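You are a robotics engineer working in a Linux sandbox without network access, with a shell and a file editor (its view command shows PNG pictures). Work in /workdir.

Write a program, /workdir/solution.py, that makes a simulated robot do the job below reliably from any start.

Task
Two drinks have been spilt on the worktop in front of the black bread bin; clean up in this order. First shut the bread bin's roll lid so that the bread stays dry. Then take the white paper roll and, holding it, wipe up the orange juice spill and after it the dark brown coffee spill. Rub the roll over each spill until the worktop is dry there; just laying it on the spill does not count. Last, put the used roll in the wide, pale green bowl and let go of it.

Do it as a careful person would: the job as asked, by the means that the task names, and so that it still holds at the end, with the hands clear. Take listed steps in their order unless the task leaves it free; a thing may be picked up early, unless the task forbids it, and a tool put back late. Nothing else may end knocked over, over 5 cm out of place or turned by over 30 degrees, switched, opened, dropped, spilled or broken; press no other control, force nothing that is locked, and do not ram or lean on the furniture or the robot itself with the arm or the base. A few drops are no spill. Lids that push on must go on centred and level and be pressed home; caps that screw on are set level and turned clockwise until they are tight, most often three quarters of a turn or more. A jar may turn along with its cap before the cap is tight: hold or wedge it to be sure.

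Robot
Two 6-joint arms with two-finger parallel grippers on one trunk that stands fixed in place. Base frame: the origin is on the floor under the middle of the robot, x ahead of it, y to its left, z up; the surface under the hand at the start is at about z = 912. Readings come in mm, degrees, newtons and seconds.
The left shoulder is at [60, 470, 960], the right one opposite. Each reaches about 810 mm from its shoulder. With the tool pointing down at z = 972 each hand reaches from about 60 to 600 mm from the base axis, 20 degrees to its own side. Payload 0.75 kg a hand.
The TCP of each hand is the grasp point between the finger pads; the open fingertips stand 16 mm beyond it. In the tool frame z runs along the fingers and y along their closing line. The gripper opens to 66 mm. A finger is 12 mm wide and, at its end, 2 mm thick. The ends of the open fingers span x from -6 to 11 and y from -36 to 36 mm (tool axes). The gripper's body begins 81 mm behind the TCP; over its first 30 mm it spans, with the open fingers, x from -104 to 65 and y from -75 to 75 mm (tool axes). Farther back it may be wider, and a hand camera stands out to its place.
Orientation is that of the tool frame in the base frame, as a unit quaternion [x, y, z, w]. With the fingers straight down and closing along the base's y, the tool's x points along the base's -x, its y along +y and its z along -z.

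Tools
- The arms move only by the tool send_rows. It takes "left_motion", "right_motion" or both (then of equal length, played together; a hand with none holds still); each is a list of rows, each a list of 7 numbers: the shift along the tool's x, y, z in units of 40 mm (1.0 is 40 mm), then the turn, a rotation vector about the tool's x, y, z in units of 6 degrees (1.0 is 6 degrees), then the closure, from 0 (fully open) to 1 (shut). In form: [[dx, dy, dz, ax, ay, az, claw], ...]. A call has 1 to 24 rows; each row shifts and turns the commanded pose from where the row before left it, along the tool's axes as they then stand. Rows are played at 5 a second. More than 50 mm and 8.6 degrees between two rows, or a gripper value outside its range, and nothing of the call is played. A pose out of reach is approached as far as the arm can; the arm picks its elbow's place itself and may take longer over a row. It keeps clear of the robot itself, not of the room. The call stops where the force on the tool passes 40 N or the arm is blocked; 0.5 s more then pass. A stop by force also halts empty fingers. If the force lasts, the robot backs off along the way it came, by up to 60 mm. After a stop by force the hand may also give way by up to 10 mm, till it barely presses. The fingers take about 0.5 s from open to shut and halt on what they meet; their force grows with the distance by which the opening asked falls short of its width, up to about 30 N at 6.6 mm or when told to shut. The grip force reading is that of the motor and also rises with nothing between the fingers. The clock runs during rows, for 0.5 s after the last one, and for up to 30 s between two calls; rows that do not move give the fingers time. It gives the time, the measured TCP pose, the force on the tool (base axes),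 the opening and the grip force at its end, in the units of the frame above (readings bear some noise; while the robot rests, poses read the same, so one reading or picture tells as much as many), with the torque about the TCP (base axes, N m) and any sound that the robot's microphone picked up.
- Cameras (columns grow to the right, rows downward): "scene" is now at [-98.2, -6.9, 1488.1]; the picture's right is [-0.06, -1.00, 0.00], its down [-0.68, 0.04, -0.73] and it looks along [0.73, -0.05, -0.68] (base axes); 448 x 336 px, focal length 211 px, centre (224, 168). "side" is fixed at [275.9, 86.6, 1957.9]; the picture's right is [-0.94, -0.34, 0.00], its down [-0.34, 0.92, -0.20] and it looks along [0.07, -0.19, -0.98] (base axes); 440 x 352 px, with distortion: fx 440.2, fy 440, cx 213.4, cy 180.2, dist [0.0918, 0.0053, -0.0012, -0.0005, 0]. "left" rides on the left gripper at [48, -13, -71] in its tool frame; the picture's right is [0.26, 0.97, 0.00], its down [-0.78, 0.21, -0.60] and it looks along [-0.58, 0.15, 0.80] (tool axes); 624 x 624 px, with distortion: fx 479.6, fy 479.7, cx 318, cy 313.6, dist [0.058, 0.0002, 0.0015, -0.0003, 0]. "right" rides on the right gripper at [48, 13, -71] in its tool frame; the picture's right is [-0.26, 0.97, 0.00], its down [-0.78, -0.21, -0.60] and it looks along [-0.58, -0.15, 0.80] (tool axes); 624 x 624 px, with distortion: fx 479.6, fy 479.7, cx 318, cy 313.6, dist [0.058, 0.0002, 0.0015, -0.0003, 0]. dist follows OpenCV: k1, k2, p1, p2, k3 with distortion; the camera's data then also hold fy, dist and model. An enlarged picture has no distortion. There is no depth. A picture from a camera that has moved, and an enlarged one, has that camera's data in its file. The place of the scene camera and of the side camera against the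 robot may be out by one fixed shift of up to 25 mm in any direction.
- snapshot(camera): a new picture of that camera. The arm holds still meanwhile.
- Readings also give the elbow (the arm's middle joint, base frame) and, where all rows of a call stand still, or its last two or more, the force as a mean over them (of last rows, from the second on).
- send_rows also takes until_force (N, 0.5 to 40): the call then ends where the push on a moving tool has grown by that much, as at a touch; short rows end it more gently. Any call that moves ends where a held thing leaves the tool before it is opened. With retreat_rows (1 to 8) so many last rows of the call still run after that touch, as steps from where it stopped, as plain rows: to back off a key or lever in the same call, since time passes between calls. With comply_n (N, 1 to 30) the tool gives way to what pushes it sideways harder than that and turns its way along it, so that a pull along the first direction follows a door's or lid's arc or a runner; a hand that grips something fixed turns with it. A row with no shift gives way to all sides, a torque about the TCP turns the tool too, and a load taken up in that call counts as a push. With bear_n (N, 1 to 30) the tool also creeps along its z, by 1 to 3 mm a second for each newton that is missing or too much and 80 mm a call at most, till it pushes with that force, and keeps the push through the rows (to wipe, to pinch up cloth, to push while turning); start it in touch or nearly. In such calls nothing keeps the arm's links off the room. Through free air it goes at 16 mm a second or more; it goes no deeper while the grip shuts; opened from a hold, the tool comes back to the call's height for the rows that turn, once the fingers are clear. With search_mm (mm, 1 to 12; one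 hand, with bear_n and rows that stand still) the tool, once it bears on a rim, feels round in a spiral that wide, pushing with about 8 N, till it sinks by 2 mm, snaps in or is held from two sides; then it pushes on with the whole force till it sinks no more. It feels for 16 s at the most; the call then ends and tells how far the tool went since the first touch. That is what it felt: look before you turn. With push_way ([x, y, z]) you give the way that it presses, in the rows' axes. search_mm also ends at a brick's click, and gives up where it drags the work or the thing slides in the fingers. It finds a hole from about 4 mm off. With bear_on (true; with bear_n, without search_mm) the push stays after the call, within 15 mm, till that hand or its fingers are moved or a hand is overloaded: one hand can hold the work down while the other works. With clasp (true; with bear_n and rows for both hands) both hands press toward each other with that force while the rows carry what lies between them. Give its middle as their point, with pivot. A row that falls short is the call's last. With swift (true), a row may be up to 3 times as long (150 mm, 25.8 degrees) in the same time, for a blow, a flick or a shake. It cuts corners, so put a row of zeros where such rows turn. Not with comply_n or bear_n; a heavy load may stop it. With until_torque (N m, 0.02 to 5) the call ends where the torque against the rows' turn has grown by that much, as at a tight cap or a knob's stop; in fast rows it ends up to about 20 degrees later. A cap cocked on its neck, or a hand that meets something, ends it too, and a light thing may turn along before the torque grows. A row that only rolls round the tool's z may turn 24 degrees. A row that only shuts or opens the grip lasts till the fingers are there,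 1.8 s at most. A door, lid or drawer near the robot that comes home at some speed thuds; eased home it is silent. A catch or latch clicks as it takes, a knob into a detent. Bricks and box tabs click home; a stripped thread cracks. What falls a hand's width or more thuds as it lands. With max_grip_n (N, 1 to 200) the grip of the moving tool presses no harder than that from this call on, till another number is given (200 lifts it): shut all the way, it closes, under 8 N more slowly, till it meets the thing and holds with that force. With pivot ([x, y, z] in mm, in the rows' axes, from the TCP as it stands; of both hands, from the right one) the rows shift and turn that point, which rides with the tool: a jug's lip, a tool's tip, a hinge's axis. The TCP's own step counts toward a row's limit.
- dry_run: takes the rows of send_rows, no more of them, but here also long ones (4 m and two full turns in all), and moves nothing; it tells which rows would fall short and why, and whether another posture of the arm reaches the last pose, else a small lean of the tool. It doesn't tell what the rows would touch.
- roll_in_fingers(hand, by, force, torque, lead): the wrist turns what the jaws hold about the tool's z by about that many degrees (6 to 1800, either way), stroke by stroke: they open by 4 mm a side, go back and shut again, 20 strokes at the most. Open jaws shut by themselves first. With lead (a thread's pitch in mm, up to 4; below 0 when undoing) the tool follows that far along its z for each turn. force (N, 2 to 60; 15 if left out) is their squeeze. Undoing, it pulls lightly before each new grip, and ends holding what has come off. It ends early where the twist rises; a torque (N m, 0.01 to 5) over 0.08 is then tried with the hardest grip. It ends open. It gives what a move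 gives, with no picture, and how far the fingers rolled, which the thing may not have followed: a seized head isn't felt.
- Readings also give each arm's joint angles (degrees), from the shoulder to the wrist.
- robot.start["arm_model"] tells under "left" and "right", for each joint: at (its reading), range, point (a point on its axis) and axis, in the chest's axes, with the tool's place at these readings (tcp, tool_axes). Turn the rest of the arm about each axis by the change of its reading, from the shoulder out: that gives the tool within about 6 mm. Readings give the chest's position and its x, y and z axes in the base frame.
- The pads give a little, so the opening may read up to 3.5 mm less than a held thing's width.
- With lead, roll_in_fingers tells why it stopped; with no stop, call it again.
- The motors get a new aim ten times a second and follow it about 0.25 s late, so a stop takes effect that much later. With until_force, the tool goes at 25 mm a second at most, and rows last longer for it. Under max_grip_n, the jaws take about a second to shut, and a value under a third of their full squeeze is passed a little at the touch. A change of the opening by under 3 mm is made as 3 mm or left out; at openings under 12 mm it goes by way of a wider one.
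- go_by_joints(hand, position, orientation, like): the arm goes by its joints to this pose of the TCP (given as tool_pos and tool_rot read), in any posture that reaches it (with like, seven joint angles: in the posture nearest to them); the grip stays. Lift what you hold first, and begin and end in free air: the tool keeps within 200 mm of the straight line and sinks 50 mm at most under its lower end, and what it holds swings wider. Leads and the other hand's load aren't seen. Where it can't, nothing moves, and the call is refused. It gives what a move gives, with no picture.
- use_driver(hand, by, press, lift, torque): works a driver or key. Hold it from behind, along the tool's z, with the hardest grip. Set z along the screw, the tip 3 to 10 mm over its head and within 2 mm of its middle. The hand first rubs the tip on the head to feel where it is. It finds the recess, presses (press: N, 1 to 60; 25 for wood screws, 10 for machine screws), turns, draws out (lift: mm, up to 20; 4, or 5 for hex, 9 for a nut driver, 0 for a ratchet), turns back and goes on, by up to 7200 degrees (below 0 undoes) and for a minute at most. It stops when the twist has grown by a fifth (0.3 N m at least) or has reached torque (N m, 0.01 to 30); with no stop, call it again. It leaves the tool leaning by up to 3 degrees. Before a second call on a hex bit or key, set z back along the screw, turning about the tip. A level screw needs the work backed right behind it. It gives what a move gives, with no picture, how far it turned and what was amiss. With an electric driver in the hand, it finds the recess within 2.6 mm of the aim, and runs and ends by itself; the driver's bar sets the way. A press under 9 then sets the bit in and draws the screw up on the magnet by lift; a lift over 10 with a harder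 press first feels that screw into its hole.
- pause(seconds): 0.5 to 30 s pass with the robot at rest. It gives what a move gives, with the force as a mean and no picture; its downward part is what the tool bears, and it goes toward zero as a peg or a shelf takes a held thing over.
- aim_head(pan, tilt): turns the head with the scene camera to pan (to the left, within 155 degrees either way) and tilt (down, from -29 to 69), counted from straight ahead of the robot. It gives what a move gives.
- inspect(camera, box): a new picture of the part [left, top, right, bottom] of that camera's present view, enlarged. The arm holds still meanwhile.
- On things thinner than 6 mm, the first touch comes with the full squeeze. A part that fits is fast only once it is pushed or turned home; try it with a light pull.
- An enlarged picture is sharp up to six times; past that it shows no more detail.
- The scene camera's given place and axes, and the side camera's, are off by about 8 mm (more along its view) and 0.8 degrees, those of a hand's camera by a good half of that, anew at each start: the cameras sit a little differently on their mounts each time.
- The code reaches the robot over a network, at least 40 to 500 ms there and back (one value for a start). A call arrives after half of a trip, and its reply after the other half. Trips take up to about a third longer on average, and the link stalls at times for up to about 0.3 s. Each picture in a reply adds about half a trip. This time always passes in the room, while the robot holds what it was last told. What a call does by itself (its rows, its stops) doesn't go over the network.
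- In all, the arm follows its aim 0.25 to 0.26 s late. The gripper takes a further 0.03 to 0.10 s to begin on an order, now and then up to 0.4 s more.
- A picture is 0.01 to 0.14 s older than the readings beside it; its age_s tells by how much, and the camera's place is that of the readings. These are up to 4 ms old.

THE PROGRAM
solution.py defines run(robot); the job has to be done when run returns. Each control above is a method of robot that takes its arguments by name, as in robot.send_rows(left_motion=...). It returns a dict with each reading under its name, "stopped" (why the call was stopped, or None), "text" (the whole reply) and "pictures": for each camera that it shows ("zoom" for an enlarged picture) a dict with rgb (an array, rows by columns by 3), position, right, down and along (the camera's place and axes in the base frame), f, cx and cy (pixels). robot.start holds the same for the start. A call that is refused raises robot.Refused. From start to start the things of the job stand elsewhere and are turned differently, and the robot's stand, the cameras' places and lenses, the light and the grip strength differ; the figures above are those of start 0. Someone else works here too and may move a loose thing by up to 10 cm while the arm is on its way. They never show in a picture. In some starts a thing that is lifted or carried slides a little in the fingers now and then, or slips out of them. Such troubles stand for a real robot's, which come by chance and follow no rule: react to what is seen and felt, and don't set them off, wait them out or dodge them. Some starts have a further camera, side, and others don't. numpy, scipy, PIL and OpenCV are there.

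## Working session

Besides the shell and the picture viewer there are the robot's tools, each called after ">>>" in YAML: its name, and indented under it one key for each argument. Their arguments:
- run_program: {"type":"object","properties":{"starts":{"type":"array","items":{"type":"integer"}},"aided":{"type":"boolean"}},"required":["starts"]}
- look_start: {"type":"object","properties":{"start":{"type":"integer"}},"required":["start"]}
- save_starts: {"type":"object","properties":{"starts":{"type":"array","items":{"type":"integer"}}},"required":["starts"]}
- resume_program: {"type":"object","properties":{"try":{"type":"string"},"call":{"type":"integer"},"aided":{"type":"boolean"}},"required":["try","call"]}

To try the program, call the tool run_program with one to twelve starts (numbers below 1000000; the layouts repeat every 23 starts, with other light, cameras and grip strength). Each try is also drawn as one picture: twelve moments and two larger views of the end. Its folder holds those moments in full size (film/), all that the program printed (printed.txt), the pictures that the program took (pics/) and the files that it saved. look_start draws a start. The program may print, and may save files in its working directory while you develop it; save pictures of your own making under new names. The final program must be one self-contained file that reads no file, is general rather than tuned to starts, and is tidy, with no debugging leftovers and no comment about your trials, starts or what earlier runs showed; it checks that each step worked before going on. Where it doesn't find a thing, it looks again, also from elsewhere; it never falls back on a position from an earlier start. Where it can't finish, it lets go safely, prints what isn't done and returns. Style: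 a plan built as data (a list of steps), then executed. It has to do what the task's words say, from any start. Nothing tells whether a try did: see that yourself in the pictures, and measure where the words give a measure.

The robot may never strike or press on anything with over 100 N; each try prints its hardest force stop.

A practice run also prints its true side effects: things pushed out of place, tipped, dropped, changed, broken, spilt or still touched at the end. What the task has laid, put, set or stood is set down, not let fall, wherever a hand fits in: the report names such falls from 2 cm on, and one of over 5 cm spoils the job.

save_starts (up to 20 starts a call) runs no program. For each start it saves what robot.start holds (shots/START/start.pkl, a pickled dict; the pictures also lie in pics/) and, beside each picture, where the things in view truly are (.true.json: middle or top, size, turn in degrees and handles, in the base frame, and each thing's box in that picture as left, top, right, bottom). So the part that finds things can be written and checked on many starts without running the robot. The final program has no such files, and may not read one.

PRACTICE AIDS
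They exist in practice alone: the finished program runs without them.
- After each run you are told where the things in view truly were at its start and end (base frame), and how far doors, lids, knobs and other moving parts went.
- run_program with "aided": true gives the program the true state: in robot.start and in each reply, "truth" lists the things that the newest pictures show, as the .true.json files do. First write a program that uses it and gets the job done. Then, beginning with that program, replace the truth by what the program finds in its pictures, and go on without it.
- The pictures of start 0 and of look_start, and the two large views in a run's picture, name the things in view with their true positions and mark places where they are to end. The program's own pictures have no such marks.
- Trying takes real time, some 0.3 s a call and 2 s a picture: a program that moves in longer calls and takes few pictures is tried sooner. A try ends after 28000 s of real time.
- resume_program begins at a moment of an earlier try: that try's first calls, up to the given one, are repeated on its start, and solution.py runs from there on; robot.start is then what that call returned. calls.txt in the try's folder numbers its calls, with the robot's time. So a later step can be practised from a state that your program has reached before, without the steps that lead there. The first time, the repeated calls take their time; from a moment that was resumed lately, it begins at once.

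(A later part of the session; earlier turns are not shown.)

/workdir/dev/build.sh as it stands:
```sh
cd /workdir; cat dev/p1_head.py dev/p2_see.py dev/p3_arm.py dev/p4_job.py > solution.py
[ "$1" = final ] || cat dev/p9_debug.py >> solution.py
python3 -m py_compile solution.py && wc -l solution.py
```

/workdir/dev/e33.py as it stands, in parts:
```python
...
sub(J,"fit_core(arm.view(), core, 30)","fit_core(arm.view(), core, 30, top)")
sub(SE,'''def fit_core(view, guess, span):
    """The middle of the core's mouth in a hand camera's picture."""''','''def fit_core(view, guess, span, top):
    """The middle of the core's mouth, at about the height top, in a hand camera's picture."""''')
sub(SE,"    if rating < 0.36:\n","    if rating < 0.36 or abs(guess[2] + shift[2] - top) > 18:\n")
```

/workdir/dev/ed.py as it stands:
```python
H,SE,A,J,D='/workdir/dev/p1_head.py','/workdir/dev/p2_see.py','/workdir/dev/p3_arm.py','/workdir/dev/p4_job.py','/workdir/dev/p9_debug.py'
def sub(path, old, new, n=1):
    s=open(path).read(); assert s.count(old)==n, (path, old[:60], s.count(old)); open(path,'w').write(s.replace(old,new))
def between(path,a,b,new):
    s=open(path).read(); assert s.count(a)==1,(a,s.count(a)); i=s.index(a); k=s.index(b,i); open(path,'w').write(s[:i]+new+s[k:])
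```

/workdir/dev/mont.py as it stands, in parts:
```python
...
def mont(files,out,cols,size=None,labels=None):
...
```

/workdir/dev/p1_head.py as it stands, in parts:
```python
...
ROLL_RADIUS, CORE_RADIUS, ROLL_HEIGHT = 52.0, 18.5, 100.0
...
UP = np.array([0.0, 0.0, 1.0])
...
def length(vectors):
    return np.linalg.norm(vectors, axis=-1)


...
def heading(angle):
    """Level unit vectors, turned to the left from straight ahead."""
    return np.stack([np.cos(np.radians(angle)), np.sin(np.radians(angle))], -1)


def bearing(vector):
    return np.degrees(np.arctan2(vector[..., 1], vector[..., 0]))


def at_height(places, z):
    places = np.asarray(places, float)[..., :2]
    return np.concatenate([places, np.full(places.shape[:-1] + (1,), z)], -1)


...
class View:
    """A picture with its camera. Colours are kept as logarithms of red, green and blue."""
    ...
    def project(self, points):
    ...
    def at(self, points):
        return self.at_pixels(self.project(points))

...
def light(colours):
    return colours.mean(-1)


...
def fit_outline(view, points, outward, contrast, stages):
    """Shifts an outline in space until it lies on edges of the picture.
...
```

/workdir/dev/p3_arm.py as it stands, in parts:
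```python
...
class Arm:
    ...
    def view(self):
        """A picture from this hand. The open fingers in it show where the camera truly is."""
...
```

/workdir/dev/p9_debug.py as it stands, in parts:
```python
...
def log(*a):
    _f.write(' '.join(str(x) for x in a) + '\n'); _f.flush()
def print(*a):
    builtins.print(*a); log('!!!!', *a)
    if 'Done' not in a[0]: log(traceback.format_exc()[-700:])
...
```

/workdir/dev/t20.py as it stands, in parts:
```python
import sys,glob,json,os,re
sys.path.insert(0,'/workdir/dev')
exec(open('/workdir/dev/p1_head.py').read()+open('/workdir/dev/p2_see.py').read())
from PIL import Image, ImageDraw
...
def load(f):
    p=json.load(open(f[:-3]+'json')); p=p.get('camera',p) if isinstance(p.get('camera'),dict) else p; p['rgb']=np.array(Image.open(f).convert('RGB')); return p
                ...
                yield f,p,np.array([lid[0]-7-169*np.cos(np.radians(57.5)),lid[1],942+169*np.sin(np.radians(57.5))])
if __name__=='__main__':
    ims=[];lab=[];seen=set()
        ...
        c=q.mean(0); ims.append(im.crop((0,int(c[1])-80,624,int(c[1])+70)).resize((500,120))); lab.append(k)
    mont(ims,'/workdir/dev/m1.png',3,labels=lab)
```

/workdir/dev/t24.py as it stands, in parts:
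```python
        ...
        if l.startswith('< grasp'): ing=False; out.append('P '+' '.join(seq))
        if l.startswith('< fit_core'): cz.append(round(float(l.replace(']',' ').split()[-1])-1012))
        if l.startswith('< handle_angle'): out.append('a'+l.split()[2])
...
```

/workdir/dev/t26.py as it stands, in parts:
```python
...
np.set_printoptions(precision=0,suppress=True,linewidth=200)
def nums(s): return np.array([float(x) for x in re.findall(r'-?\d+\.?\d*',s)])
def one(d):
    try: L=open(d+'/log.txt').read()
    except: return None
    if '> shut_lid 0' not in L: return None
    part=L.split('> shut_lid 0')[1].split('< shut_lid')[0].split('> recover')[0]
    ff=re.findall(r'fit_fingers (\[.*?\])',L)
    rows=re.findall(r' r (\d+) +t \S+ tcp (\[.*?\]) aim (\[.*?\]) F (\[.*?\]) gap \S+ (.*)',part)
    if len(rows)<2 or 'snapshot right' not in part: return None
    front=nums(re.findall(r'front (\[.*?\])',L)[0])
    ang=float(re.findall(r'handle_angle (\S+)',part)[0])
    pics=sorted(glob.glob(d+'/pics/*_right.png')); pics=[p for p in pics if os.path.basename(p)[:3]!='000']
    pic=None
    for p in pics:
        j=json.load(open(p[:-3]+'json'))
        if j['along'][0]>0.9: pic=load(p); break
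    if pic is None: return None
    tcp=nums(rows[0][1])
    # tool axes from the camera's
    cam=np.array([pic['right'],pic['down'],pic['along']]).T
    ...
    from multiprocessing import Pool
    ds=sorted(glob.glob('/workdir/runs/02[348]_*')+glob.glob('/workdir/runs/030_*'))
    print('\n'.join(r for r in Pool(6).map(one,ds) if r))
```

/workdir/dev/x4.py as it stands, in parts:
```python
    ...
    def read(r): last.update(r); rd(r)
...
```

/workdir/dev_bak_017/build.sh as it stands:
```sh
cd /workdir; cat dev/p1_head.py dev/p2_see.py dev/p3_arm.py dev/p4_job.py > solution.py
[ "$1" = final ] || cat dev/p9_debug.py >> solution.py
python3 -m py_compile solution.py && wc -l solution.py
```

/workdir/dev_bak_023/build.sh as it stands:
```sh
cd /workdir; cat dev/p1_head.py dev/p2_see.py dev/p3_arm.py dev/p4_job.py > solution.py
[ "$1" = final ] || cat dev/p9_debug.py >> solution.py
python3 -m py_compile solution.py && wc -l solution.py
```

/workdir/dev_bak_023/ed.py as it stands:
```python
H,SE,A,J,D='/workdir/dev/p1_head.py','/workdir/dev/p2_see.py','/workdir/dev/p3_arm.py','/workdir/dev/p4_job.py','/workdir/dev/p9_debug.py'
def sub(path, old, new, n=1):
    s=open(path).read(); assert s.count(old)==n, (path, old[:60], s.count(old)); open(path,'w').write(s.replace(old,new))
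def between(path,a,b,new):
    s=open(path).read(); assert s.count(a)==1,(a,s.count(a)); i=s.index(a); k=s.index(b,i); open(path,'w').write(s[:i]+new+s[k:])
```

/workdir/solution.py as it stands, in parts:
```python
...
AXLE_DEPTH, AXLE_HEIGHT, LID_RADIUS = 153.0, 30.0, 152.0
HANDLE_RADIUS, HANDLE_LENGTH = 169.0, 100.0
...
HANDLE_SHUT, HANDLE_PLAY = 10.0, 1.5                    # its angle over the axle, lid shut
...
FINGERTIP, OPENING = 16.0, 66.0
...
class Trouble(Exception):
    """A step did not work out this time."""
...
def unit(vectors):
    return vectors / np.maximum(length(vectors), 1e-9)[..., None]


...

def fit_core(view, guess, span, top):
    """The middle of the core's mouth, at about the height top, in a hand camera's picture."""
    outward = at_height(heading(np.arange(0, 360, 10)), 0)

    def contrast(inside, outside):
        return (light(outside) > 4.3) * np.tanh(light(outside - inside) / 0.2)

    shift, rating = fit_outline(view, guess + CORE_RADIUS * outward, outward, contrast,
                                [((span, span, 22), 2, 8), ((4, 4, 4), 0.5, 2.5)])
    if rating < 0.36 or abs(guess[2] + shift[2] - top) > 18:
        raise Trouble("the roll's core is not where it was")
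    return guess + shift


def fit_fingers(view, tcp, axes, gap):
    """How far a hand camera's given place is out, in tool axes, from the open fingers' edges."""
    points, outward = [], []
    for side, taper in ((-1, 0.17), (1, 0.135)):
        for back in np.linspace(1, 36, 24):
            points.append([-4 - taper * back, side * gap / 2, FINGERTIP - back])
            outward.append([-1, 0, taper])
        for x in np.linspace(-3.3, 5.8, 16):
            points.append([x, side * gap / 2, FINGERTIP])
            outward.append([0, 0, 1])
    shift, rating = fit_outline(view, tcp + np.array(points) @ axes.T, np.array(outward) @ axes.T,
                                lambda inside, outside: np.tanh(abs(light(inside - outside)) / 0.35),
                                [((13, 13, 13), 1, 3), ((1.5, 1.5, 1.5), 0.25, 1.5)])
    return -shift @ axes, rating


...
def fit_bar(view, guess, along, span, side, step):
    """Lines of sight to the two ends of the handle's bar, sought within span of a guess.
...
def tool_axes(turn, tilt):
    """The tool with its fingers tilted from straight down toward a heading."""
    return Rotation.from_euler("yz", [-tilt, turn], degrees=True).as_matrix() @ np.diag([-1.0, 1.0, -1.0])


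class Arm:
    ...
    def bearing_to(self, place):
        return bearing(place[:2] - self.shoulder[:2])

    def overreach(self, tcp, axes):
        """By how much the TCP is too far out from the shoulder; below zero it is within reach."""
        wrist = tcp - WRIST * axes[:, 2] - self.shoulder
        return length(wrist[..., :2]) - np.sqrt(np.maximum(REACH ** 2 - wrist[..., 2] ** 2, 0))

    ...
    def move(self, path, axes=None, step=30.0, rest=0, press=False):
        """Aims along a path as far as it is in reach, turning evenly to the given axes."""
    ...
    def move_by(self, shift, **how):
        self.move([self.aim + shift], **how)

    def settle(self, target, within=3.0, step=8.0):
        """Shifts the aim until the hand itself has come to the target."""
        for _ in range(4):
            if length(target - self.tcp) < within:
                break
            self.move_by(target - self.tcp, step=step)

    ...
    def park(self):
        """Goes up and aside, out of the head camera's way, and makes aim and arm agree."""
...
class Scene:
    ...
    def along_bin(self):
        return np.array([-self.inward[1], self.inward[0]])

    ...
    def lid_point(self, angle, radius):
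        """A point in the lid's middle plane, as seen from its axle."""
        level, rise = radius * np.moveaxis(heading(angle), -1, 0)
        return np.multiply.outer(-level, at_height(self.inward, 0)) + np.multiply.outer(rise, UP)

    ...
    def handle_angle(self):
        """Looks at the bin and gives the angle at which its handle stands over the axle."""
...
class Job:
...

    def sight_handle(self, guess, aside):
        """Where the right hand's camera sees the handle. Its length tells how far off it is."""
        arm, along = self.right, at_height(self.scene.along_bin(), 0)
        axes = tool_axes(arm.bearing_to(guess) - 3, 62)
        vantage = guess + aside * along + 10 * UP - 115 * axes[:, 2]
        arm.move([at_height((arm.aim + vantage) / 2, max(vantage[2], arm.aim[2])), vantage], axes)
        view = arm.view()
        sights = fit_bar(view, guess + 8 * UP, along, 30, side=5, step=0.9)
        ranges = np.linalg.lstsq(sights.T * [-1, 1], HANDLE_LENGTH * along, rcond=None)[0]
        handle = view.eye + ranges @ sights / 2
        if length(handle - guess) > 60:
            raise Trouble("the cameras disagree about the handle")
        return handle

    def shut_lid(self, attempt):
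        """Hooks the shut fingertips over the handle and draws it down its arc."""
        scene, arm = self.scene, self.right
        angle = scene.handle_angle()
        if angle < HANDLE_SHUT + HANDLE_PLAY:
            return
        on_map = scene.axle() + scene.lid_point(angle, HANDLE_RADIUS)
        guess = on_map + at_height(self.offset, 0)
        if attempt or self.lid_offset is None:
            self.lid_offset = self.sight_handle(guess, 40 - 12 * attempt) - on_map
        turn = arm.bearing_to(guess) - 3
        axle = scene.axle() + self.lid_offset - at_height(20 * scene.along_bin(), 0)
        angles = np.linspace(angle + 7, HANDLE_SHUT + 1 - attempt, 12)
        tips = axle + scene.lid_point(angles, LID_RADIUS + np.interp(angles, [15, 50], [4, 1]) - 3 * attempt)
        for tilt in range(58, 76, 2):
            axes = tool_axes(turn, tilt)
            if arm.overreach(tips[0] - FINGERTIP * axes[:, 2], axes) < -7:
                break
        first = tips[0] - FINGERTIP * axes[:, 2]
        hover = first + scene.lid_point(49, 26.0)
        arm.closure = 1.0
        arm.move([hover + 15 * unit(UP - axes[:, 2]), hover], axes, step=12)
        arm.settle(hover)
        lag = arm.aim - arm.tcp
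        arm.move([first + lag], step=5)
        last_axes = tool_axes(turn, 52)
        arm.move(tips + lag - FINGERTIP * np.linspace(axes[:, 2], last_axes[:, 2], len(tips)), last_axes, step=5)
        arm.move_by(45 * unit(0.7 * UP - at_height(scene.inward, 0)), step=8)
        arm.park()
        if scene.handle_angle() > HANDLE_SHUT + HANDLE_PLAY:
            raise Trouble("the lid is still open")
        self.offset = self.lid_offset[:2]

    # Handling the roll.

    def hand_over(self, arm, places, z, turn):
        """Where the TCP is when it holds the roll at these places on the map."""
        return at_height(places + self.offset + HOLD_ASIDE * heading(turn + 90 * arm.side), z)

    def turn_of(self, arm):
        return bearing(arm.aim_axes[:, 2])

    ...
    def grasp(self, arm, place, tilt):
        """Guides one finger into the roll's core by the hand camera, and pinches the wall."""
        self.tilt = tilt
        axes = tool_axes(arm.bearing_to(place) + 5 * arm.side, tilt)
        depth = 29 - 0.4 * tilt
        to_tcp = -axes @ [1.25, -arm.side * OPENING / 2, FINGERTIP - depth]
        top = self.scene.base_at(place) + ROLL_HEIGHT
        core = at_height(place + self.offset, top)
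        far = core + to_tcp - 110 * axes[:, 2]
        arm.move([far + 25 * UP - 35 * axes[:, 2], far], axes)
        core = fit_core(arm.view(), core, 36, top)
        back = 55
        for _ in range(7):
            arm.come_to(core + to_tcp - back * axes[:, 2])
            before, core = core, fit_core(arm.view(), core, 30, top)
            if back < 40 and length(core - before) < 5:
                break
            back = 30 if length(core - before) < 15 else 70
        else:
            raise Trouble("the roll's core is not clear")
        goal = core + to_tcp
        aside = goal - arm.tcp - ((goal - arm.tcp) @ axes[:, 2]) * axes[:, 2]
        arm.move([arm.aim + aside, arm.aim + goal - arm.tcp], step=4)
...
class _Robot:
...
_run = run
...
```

```bash
cd /workdir; cat > dev/t27.py <<'EOF'
import sys,glob,json,os,re,pickle
sys.path.insert(0,'/workdir/dev')
from t20 import load,mont,Image,ImageDraw
exec(''.join(open('/workdir/dev/'+f).read() for f in('p1_head.py','p2_see.py')))
np.set_printoptions(precision=0,suppress=True,linewidth=200)
def nums(s): return np.array([float(x) for x in re.findall(r'-?\d+\.?\d*',s)])
def cases(d):
    try: L=open(d+'/log.txt').read().split('\n')
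    except: return []
    pics=[p for p in sorted(glob.glob(d+'/pics/*_right.png')) if os.path.basename(p)[:3]!='000']
    if not os.path.exists(d+'/pics/000_right.json'): return []
    j=json.load(open(d+'/pics/000_right.json')); loc=np.diag([-1.,1,-1])@np.array([j['right'],j['down'],j['along']]).T
    ff=[nums(l) for l in L if l.startswith('< fit_fingers')]
    if not ff: return []
    sh=np.median(ff[:6],axis=0); out=[]; k=-1; off=np.zeros(2); g=None
    for i,l in enumerate(L):
        m=re.search(r' off (\[.*?\])',l)
        if m: off=nums(m.group(1))
        if l.startswith('> grasp right'): g=np.r_[nums(l)[:2]+off,1012]; span=36
        if l.startswith(('< grasp','!!!!')): g=None
        if 'snapshot right' in l:
            k+=1
            if g is not None and k<len(pics):
                r=nums(L[i+2]) if L[i+2].startswith('< fit_core') else None
                out.append((pics[k],loc,sh,g,span,r))
                if r is not None: g=r
                span=30
    return out
def view_of(c):
    p=load(c[0]); axes=np.array([p['right'],p['down'],p['along']]).T@np.linalg.inv(c[1]); return p,View(p,axes@c[2])
def draw(p,v,fits):
    im=Image.fromarray(p['rgb']); dr=ImageDraw.Draw(im); o=at_height(heading(np.arange(0,360,6)),0)
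    for c,col in fits:
        for R in (18.5,52):
            for q in v.project(c+R*o): dr.ellipse([q[0]-2,q[1]-2,q[0]+2,q[1]+2],fill=col)
    return im.crop((124,0,624,400)).resize((250,200))
ALL=[c for d in sorted(glob.glob('/workdir/runs/02[348]_*')+glob.glob('/workdir/runs/03*_*')) for c in cases(d)]
def old(view, guess, span):
    outward = at_height(heading(np.arange(0, 360, 10)), 0)
    def contrast(inside, outside):
        return (light(outside) > 4.3) * np.tanh(light(outside - inside) / 0.2)
    shift, rating = fit_outline(view, guess + CORE_RADIUS * outward, outward, contrast,
                                [((span, span, 22), 2, 8), ((4, 4, 4), 0.5, 2.5)])
    return guess+shift,rating
def new(view, guess, span):
    away = bearing(guess - view.eye)
    core, back = (at_height(heading(away + angles), 0) for angles in (np.arange(0, 360, 10), np.arange(-90, 91, 7.5)))
    points, outward = np.vstack([CORE_RADIUS * core, (ROLL_RADIUS-RR) * back]), np.vstack([-core, back])
    def contrast(inside, outside):
        step=light(inside-outside)
        return (light(inside) > 4.3) * np.tanh(np.where(np.arange(len(points))<len(core),step,abs(step)) / 0.2)
    shift, rating = fit_outline(view, guess + points, outward, contrast,
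                                [((span, span, 14), 2, 8), ((4, 4, 4), 0.5, 2.5)])
    return guess+shift,rating
RR=float(os.environ.get('RR',0))
def one(c):
    p,v=view_of(c); g=at_height(c[3],1012); a=old(v,c[3],c[4]); b=new(v,g,c[4])
    return c[0].split('runs/')[1].replace('_start','_').replace('/pics/','/')[:-10],a,b,draw(p,v,[(a[0],'red'),(b[0],'lime')])
if __name__=='__main__':
    from multiprocessing import Pool
    res=Pool(6).map(one,ALL); pickle.dump(res,open('/tmp/t27.pkl','wb'))
    A=np.array([[*r[1][0],r[1][1]] for r in res]); B=np.array([[*r[2][0],r[2][1]] for r in res])
    print(len(res)); np.set_printoptions(precision=2)
    for n,X in(('old',A),('new',B)): print(n,'z',np.percentile(X[:,2],[0,5,25,50,75,95,100]),'rating',np.percentile(X[:,3],[0,5,25,50,75,100]))
    same=length(A[:,:3]-B[:,:3])<8; print('same',same.sum(),'diff',np.mean((B-A)[same],0),np.std((B-A)[same],0))
    bad=[r for r,s in zip(res,same) if not s or r[2][1]<0.45]
    mont([r[3] for r in bad[:48]],'/workdir/dev/m1.png',6,labels=['%s o%.0f %.2f n%.0f %.2f'%(r[0],r[1][0][2],r[1][1],r[2][0][2],r[2][1]) for r in bad[:48]]); print(len(bad))
EOF
cd dev; time python3 t27.py
```

```text
185
old z [ 970.   990.  1006.  1012.  1015.5 1048.4 1115. ] rating [0.18 0.36 0.54 0.75 0.94 0.99]
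new z [ 994.5 1006.  1009.  1011.5 1015.  1024.8 1030. ] rating [0.16 0.3  0.52 0.63 0.72 0.88]
same 131 diff [ 0.5   0.64 -0.8  -0.18] [1.19 1.77 1.78 0.11]
62
real	0m29.587s
user	0m52.592s
sys	0m3.514s
```

View /workdir/dev/m1.png

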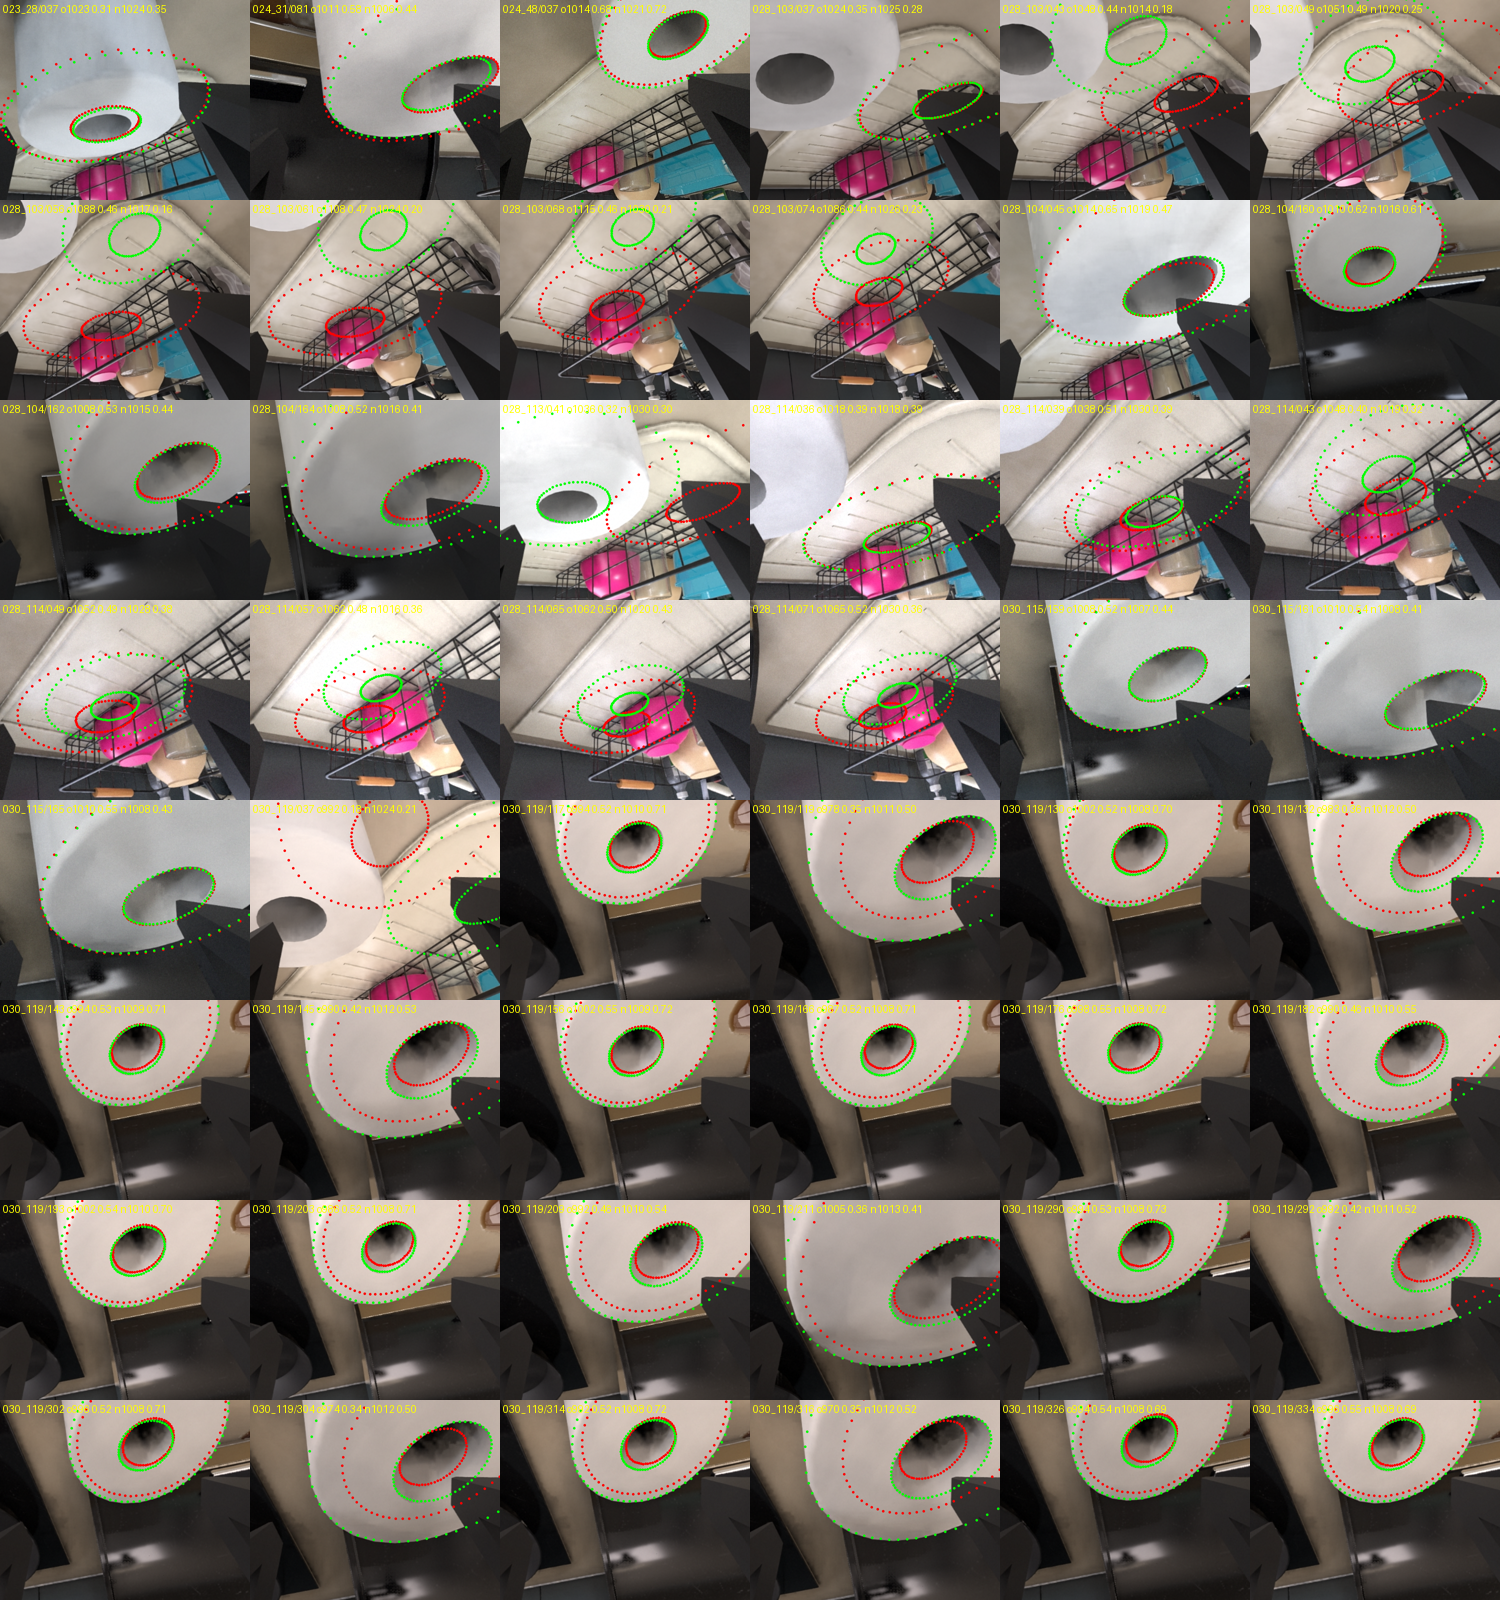

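```bash
cd /workdir/dev; cat > t28.py <<'EOF'
from t27 import *
def new2(view, guess, span):
    away = bearing(guess - view.eye)
    core, back = (at_height(heading(away + angles), 0) for angles in (np.arange(0, 360, 10), np.arange(-90, 91, 10)))
    points, outward = np.vstack([CORE_RADIUS * core, (ROLL_RADIUS-1) * back - UP]), np.vstack([-core, back])
    on_core=np.arange(len(points))<len(core)
    def contrast(inside, outside):
        step=light(inside-outside)
        return (light(inside) > 4.3) * np.tanh(np.where(on_core,step,abs(step)) / 0.2)
    shift, rating = fit_outline(view, guess + points, outward, contrast,
                                [((span, span, 14), 2, 8), ((4, 4, 4), 0.5, 2.5)])
    ring=light(view.at(guess+shift+np.vstack([26*core,40*core])))
    ring=ring[np.isfinite(ring)]
    plain=np.mean(abs(ring-np.percentile(ring,65))<0.15) if len(ring) else 0
    return guess+shift,rating,plain
def one(c):
    p,v=view_of(c); g=at_height(c[3],1012); a=old(v,c[3],c[4]); b=new2(v,g,c[4])
    return c[0].split('runs/')[1].replace('_start','_').replace('/pics/','/')[:-10],a,b,draw(p,v,[(a[0],'red'),(b[0],'lime')])
if __name__=='__main__':
    from multiprocessing import Pool
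    res=Pool(6).map(one,ALL)
    A=np.array([[*r[1][0],r[1][1]] for r in res]); B=np.array([[*r[2][0],r[2][1],r[2][2]] for r in res])
    np.set_printoptions(precision=2)
    same=length(A[:,:3]-B[:,:3])<8; print('same',same.sum(),'diff',np.mean((B[:,:4]-A)[same],0),np.std((B[:,:4]-A)[same],0))
    print(np.sort(B[:,4])[:40])
    bad=sorted([r for r in res if r[2][2]<0.72 or r[2][1]<0.42 or ('119' not in r[0] and length(r[1][0]-r[2][0])>6)],key=lambda r:-r[2][2])
    mont([r[3] for r in bad[:42]],'/workdir/dev/m1.png',6,labels=['%s z%.0f r%.2f p%.2f'%(r[0],r[2][0][2],r[2][1],r[2][2]) for r in bad[:42]]); print(len(bad))
    for r in bad: print(r[0],'z%.0f r%.2f p%.2f'%(r[2][0][2],r[2][1],r[2][2]),end=' | ')
EOF
python3 t28.py
```

```text
same 124 diff [-0.57 -0.73  0.8  -0.16] [1.04 1.25 1.44 0.09]
[0.24 0.25 0.27 0.32 0.44 0.46 0.46 0.49 0.53 0.56 0.56 0.56 0.57 0.58 0.6  0.61 0.64 0.65 0.65 0.66 0.66 0.67 0.67 0.69 0.69 0.7  0.7  0.7  0.7  0.7  0.7  0.71 0.71 0.72 0.72 0.72 0.72 0.72 0.73
 0.73]
56
024_31/036 z1010 r0.91 p1.00 | 024_48/037 z1023 r0.73 p1.00 | 028_101/034 z1014 r0.80 p1.00 | 028_114/033 z1002 r0.65 p1.00 | 030_120/036 z1013 r0.91 p1.00 | 030_121/035 z1014 r0.85 p1.00 | 030_131/051 z1014 r0.82 p1.00 | 030_117/040 z1030 r0.80 p0.98 | 028_103/068 z1028 r0.19 p0.95 | 028_103/074 z1028 r0.19 p0.94 | 030_131/180 z1016 r0.69 p0.94 | 030_131/193 z1016 r0.68 p0.94 | 028_104/045 z1018 r0.46 p0.90 | 028_103/056 z1016 r0.20 p0.88 | 028_103/061 z1030 r0.22 p0.86 | 028_103/049 z1008 r0.17 p0.81 | 028_103/043 z1012 r0.15 p0.81 | 023_28/037 z1024 r0.33 p0.76 | 028_104/162 z1018 r0.40 p0.75 | 030_119/037 z1016 r0.19 p0.74 | 028_104/041 z1020 r0.49 p0.72 | 030_131/196 z1016 r0.50 p0.72 | 028_101/038 z1015 r0.74 p0.72 | 023_25/039 z1023 r0.68 p0.71 | 028_114/085 z1006 r0.55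 p0.71 | 024_31/040 z1010 r0.75 p0.70 | 030_115/165 z1010 r0.44 p0.70 | 023_28/051 z1013 r0.72 p0.70 | 030_119/178 z1013 r0.47 p0.70 | 030_119/304 z1014 r0.46 p0.70 | 030_119/316 z1014 r0.46 p0.70 | 030_131/183 z1016 r0.48 p0.69 | 030_119/216 z1014 r0.50 p0.69 | 030_115/161 z1010 r0.44 p0.67 | 030_119/404 z1014 r0.44 p0.67 | 023_25/041 z1020 r0.53 p0.66 | 028_108/168 z1018 r0.46 p0.66 | 030_119/336 z1014 r0.49 p0.65 | 028_108/301 z1018 r0.50 p0.65 | 030_124/037 z1014 r0.66 p0.64 | 030_117/043 z1027 r0.68 p0.61 | 030_131/202 z1017 r0.48 p0.60 | 028_108/164 z1018 r0.46 p0.58 | 030_131/198 z1017 r0.47 p0.57 | 028_108/208 z1019 r0.51 p0.56 | 028_104/164 z1019 r0.37 p0.56 | 028_113/041 z1024 r0.32 p0.56 | 028_114/043 z1019 r0.32 p0.53 | 030_131/040 z1024 r0.23 p0.49 | 028_114/057 z1016 r0.36 p0.46 | 028_114/071 z1026 r0.40 p0.46 | 028_114/065 z1022 r0.41 p0.44 | 028_103/037 z1028 r0.29 p0.32 | 028_114/039 z1022 r0.33 p0.27 | 028_114/036 z1024 r0.43 p0.25 | 028_114/049 z1028 r0.36 p0.24 | 
```

View /workdir/dev/m1.png

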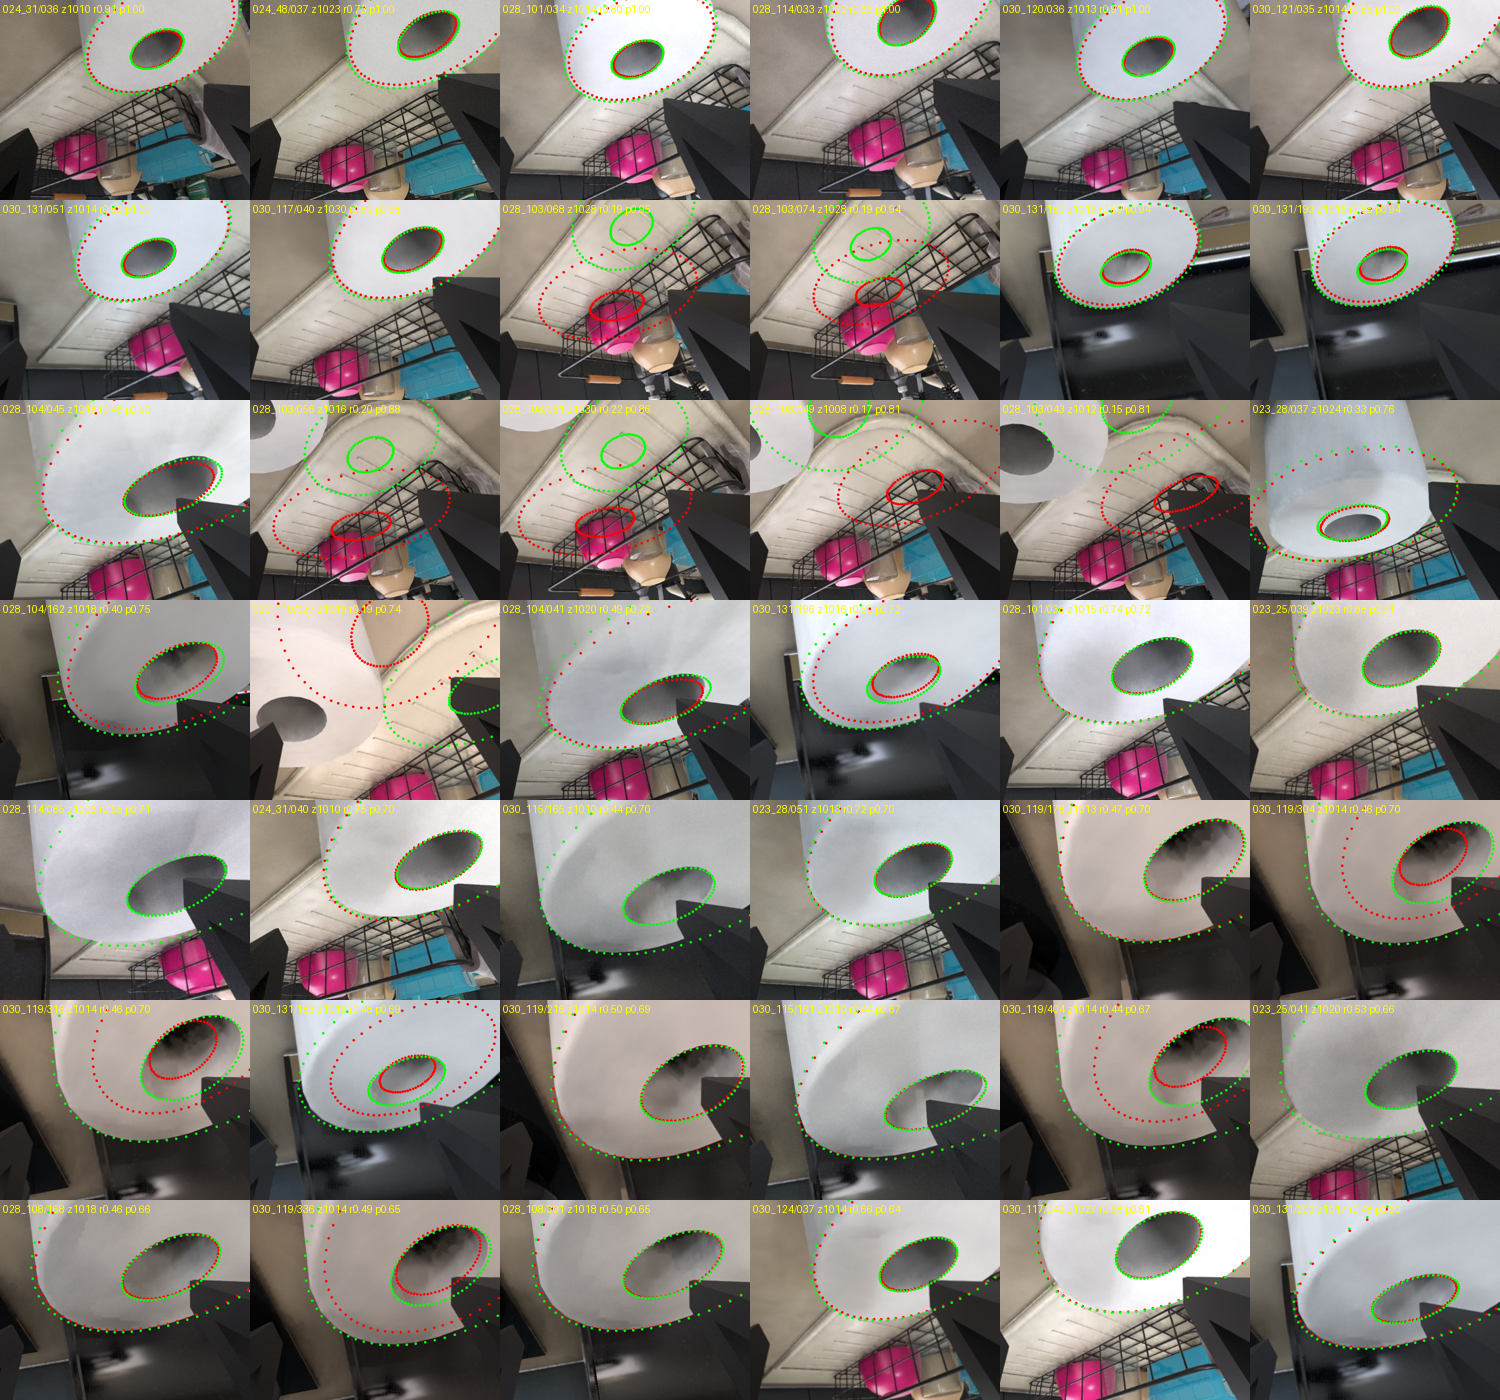

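```bash
cd /workdir/dev; sed -i 's/\[((span, span, 14), 2, 8), ((4, 4, 4), 0.5, 2.5)\]/[((span, span, 16), 2, 8), ((10, 10, 10), 1, 3.5), ((1, 1, 1), 0.5, 2.5)]/; s/(ROLL_RADIUS-1) \* back - UP/ROLL_RADIUS * back - UP/' t28.py; sed -i "s/r\[2\]\[2\]<0.72 or r\[2\]\[1\]<0.42 or ('119' not in r\[0\] and length(r\[1\]\[0\]-r\[2\]\[0\])>6)/r[2][2]<0.6 or r[2][1]<0.42 or ('119' not in r[0] and length(r[1][0]-r[2][0])>5) or '_104' in r[0]/" t28.py; time python3 t28.py
```

```text
same 128 diff [-0.09 -0.12  0.17 -0.15] [1.09 1.51 1.58 0.09]
[0.18 0.21 0.21 0.22 0.24 0.29 0.29 0.32 0.32 0.35 0.56 0.58 0.58 0.61 0.62 0.64 0.64 0.64 0.66 0.66 0.67 0.68 0.69 0.69 0.69 0.69 0.7  0.7  0.7  0.7  0.71 0.71 0.71 0.71 0.72 0.72 0.72 0.72 0.73
 0.73]
38
024_31/036 z1008 r0.91 p1.00 | 024_48/037 z1023 r0.74 p1.00 | 028_101/034 z1012 r0.79 p1.00 | 028_104/034 z1019 r0.76 p1.00 | 028_114/033 z1000 r0.64 p1.00 | 030_121/035 z1011 r0.85 p1.00 | 030_117/040 z1028 r0.80 p0.98 | 028_113/041 z1029 r0.36 p0.97 | 030_131/180 z1014 r0.69 p0.94 | 030_131/193 z1014 r0.69 p0.94 | 028_104/160 z1018 r0.59 p0.93 | 028_104/038 z1016 r0.63 p0.87 | 023_28/037 z1020 r0.38 p0.86 | 028_103/061 z1025 r0.20 p0.86 | 028_104/045 z1014 r0.46 p0.86 | 028_103/074 z1038 r0.22 p0.82 | 028_104/162 z1016 r0.44 p0.81 | 028_103/043 z1020 r0.20 p0.81 | 028_103/068 z1036 r0.21 p0.80 | 028_103/056 z1024 r0.20 p0.79 | 028_103/049 z997 r0.19 p0.76 | 030_131/196 z1016 r0.52 p0.74 | 028_104/041 z1020 r0.49 p0.72 | 030_131/183 z1016 r0.50 p0.69 | 028_104/164 z1017 r0.40 p0.62 | 030_131/202 z1016 r0.50 p0.58 | 028_108/164 z1018 r0.50 p0.58 | 030_131/198 z1015 r0.47 p0.56 | 028_114/043 z1027 r0.37 p0.35 | 030_131/040 z1032 r0.28 p0.32 | 028_103/037 z1026 r0.29 p0.32 | 030_119/037 z1038 r0.41 p0.29 | 028_114/039 z1034 r0.41 p0.29 | 028_114/036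 z1025 r0.42 p0.24 | 028_114/057 z1030 r0.41 p0.22 | 028_114/065 z1032 r0.49 p0.21 | 028_114/071 z1031 r0.45 p0.21 | 028_114/049 z1032 r0.45 p0.18 | 
real	0m33.333s
user	1m0.018s
sys	0m4.182s
```

View /workdir/dev/m1.png

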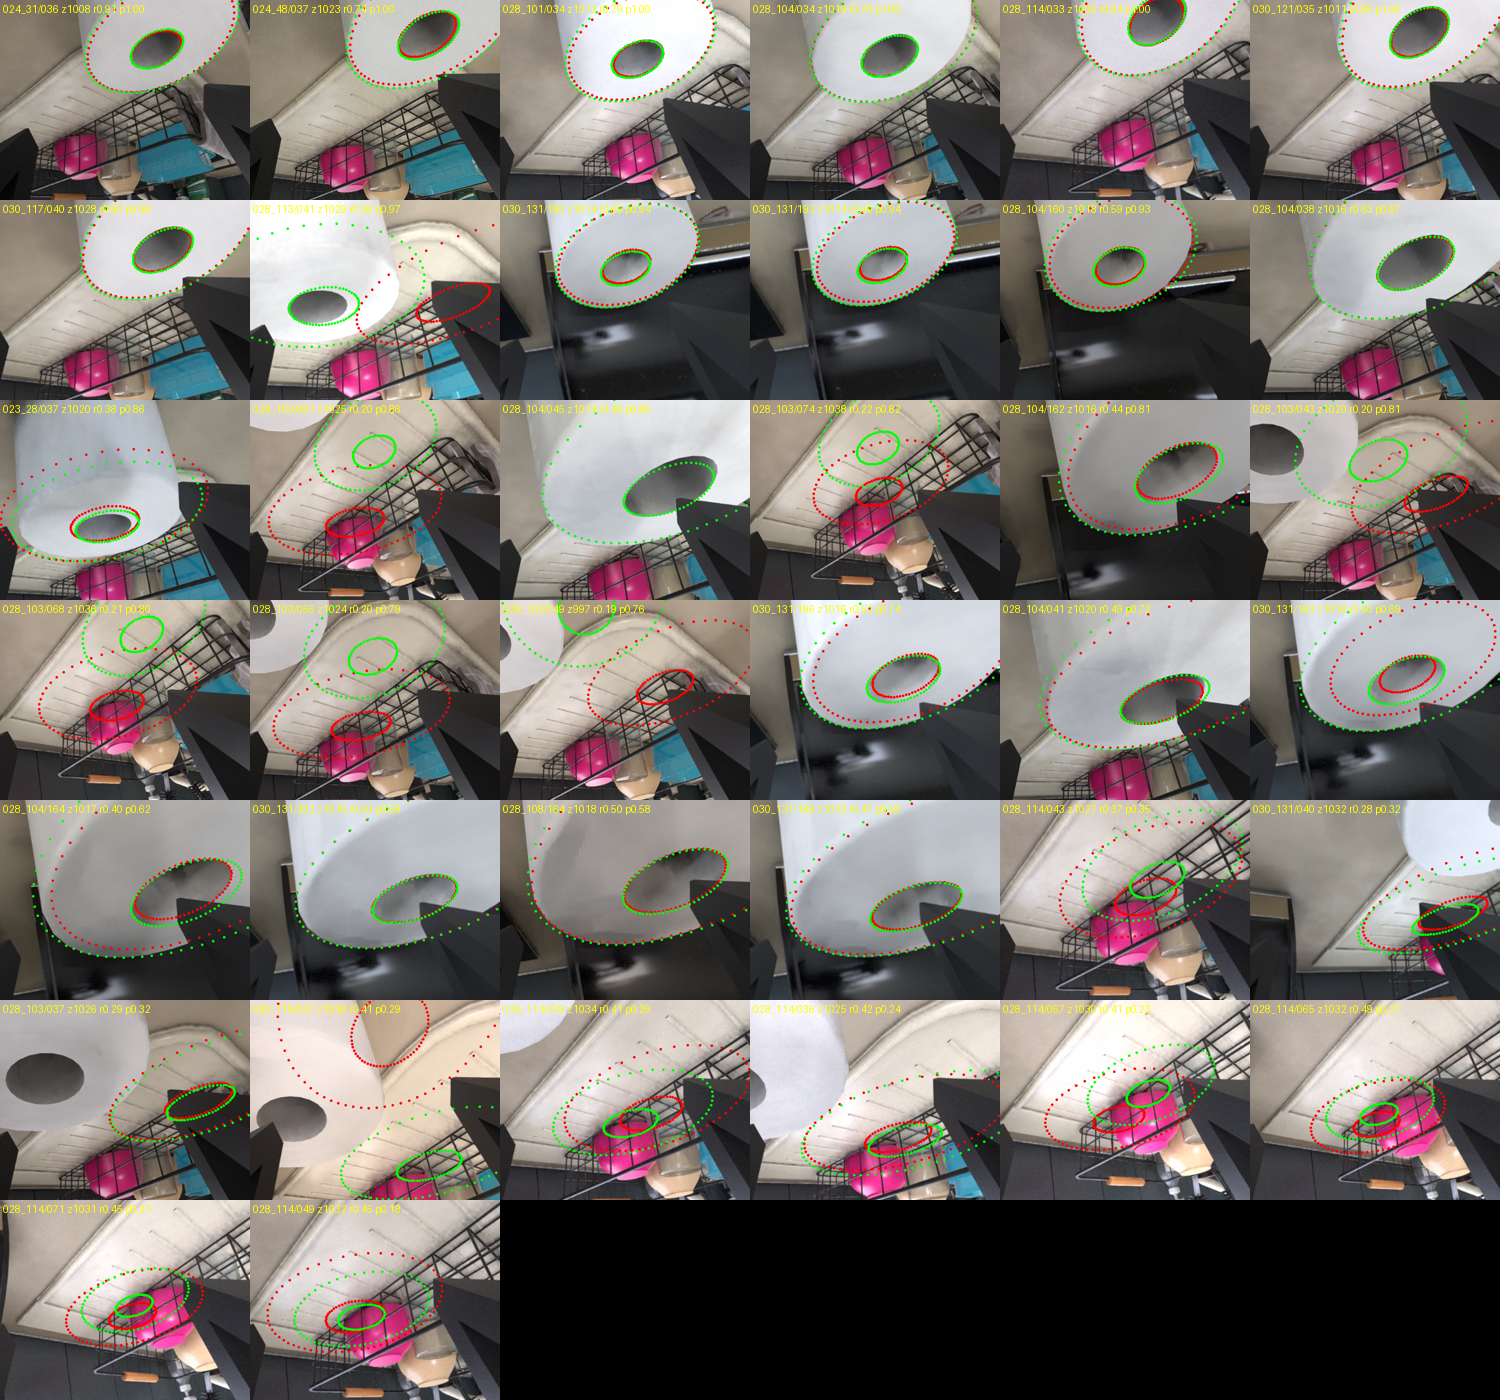

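```bash
cd /workdir; cp -r dev dev_bak_030; cd dev; cat > e40.py <<'EOF'
from ed import *
s=open(SE).read()
a=s.index('def fit_core('); b=s.index('def fit_fingers(')
s=s[:a]+'''def fit_core(view, guess, span):
    """The middle of the roll's top in a hand camera's picture, from the core's mouth and the far edge."""
    mouth = at_height(heading(np.arange(0, 360, 10)), 0)
    back = at_height(heading(bearing(guess - view.eye) + np.arange(-90, 91, 10)), 0)
    points = np.vstack([CORE_RADIUS * mouth, ROLL_RADIUS * back - UP])
    on_mouth = np.arange(len(points)) < len(mouth)

    def contrast(inside, outside):
        step = light(inside - outside)
        return (light(inside) > 4.3) * np.tanh(np.where(on_mouth, step, abs(step)) / 0.2)

    shift, rating = fit_outline(view, guess + points, np.vstack([-mouth, back]), contrast,
                                [((span, span, 16), 2, 8), ((10, 10, 10), 1, 3.5), ((1, 1, 1), 0.5, 2.5)])
    paper = light(view.at(guess + shift + np.vstack([26 * mouth, 40 * mouth])))
    paper = paper[np.isfinite(paper)]
    if rating < 0.33 or not len(paper) or np.mean(abs(paper - np.percentile(paper, 65)) < 0.15) < 0.45:
        raise Trouble("the roll's core is not where it was")
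    return guess + shift


'''+s[b:]
open(SE,'w').write(s)
sub(J,'''        core = at_height(place + self.offset, top)
        far = core + to_tcp - 110 * axes[:, 2]
        arm.move([far + 25 * UP - 35 * axes[:, 2], far], axes)
        core = fit_core(arm.view(), core, 36, top)
''','''        core = at_height(place + self.offset, top)
        far = core + to_tcp - 110 * axes[:, 2]
        arm.move([far + 25 * UP - 35 * axes[:, 2], far], axes)
        core = fit_core(arm.view(), core, 36)
''')
sub(J,'fit_core(arm.view(), core, 30, top)','fit_core(arm.view(), at_height(core, top), 30)')
s=open(J).read()
a=s.index('    def sight_handle('); b=s.index('    # Handling the roll.')
s=s[:a]+'''    def sight_handle(self, guess, aside):
        """Where the right hand's camera sees the handle. Its length tells how far off it is.

        The second look is from near by, where the wrist's true slant matters less.
        """
        arm, along = self.right, at_height(self.scene.along_bin(), 0)
        axes, handle = tool_axes(arm.bearing_to(guess) - 3, 62), guess + 8 * UP
        for back in (115, 58):
            vantage = handle + 2 * UP + back * (aside / 115 * along - axes[:, 2])
            arm.move([at_height((arm.aim + vantage) / 2, max(vantage[2], arm.aim[2])), vantage], axes)
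            view = arm.view()
            sights = fit_bar(view, handle, along, back / 4, side=5, step=0.9)
            ranges = np.linalg.lstsq(sights.T * [-1, 1], HANDLE_LENGTH * along, rcond=None)[0]
            handle = view.eye + ranges @ sights / 2
            log('HANDLE', back, handle, guess)
            if length(handle - guess) > 60:
                raise Trouble("the cameras disagree about the handle")
        return handle

    def shut_lid(self, attempt):
        """Hooks the shut fingertips over the handle and draws it down its arc."""
        scene, arm = self.scene, self.right
        angle = scene.handle_angle()
        if angle < HANDLE_SHUT + HANDLE_PLAY / 2:
            return
        on_map = scene.axle() + scene.lid_point(angle, HANDLE_RADIUS)
        guess = on_map + at_height(self.offset, 0)
        if attempt or self.lid_offset is None:
            self.lid_offset = self.sight_handle(guess, 40 - 10 * attempt) - on_map
        turn = arm.bearing_to(guess) - 3
        axle = scene.axle() + self.lid_offset - at_height(20 * scene.along_bin(), 0) + 4 * UP
        angles = np.linspace(angle + 7, HANDLE_SHUT - attempt, 12)
        tips = axle + scene.lid_point(angles, LID_RADIUS + np.interp(angles, [15, 50], [4, 1]) - 2 * attempt)
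        for tilt in range(58, 76, 2):
            axes = tool_axes(turn, tilt)
            if arm.overreach(tips[0] - FINGERTIP * axes[:, 2], axes) < -7:
                break
        first = tips[0] - FINGERTIP * axes[:, 2]
        hover = first + scene.lid_point(52, 32.0)
        arm.closure = 1.0
        arm.move([hover + 15 * unit(UP - axes[:, 2]), hover], axes, step=12)
        arm.settle(hover)
        lag = arm.aim - arm.tcp
        try:
            arm.move([first + lag], step=5)
        except Trouble:
            lag = arm.tcp - first       # the fingertips have met the lid early
        last_axes = tool_axes(turn, 52)
        arm.move(tips + lag - FINGERTIP * np.linspace(axes[:, 2], last_axes[:, 2], len(tips)), last_axes, step=5)
        arm.move_by(45 * unit(0.7 * UP - at_height(scene.inward, 0)), step=8)
        arm.park()
        if scene.handle_angle() > HANDLE_SHUT + HANDLE_PLAY:
            raise Trouble("the lid is still open")
        self.offset = self.lid_offset[:2]

'''+s[b:]
open(J,'w').write(s)
EOF
python3 e40.py; cd ..; bash dev/build.sh; cat >> solution.py <<'EOF'
PLAN = [PLAN[0], PLAN[2]]
def run(robot): _run(_Robot(robot))
EOF
```

```text
1233 solution.py
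```

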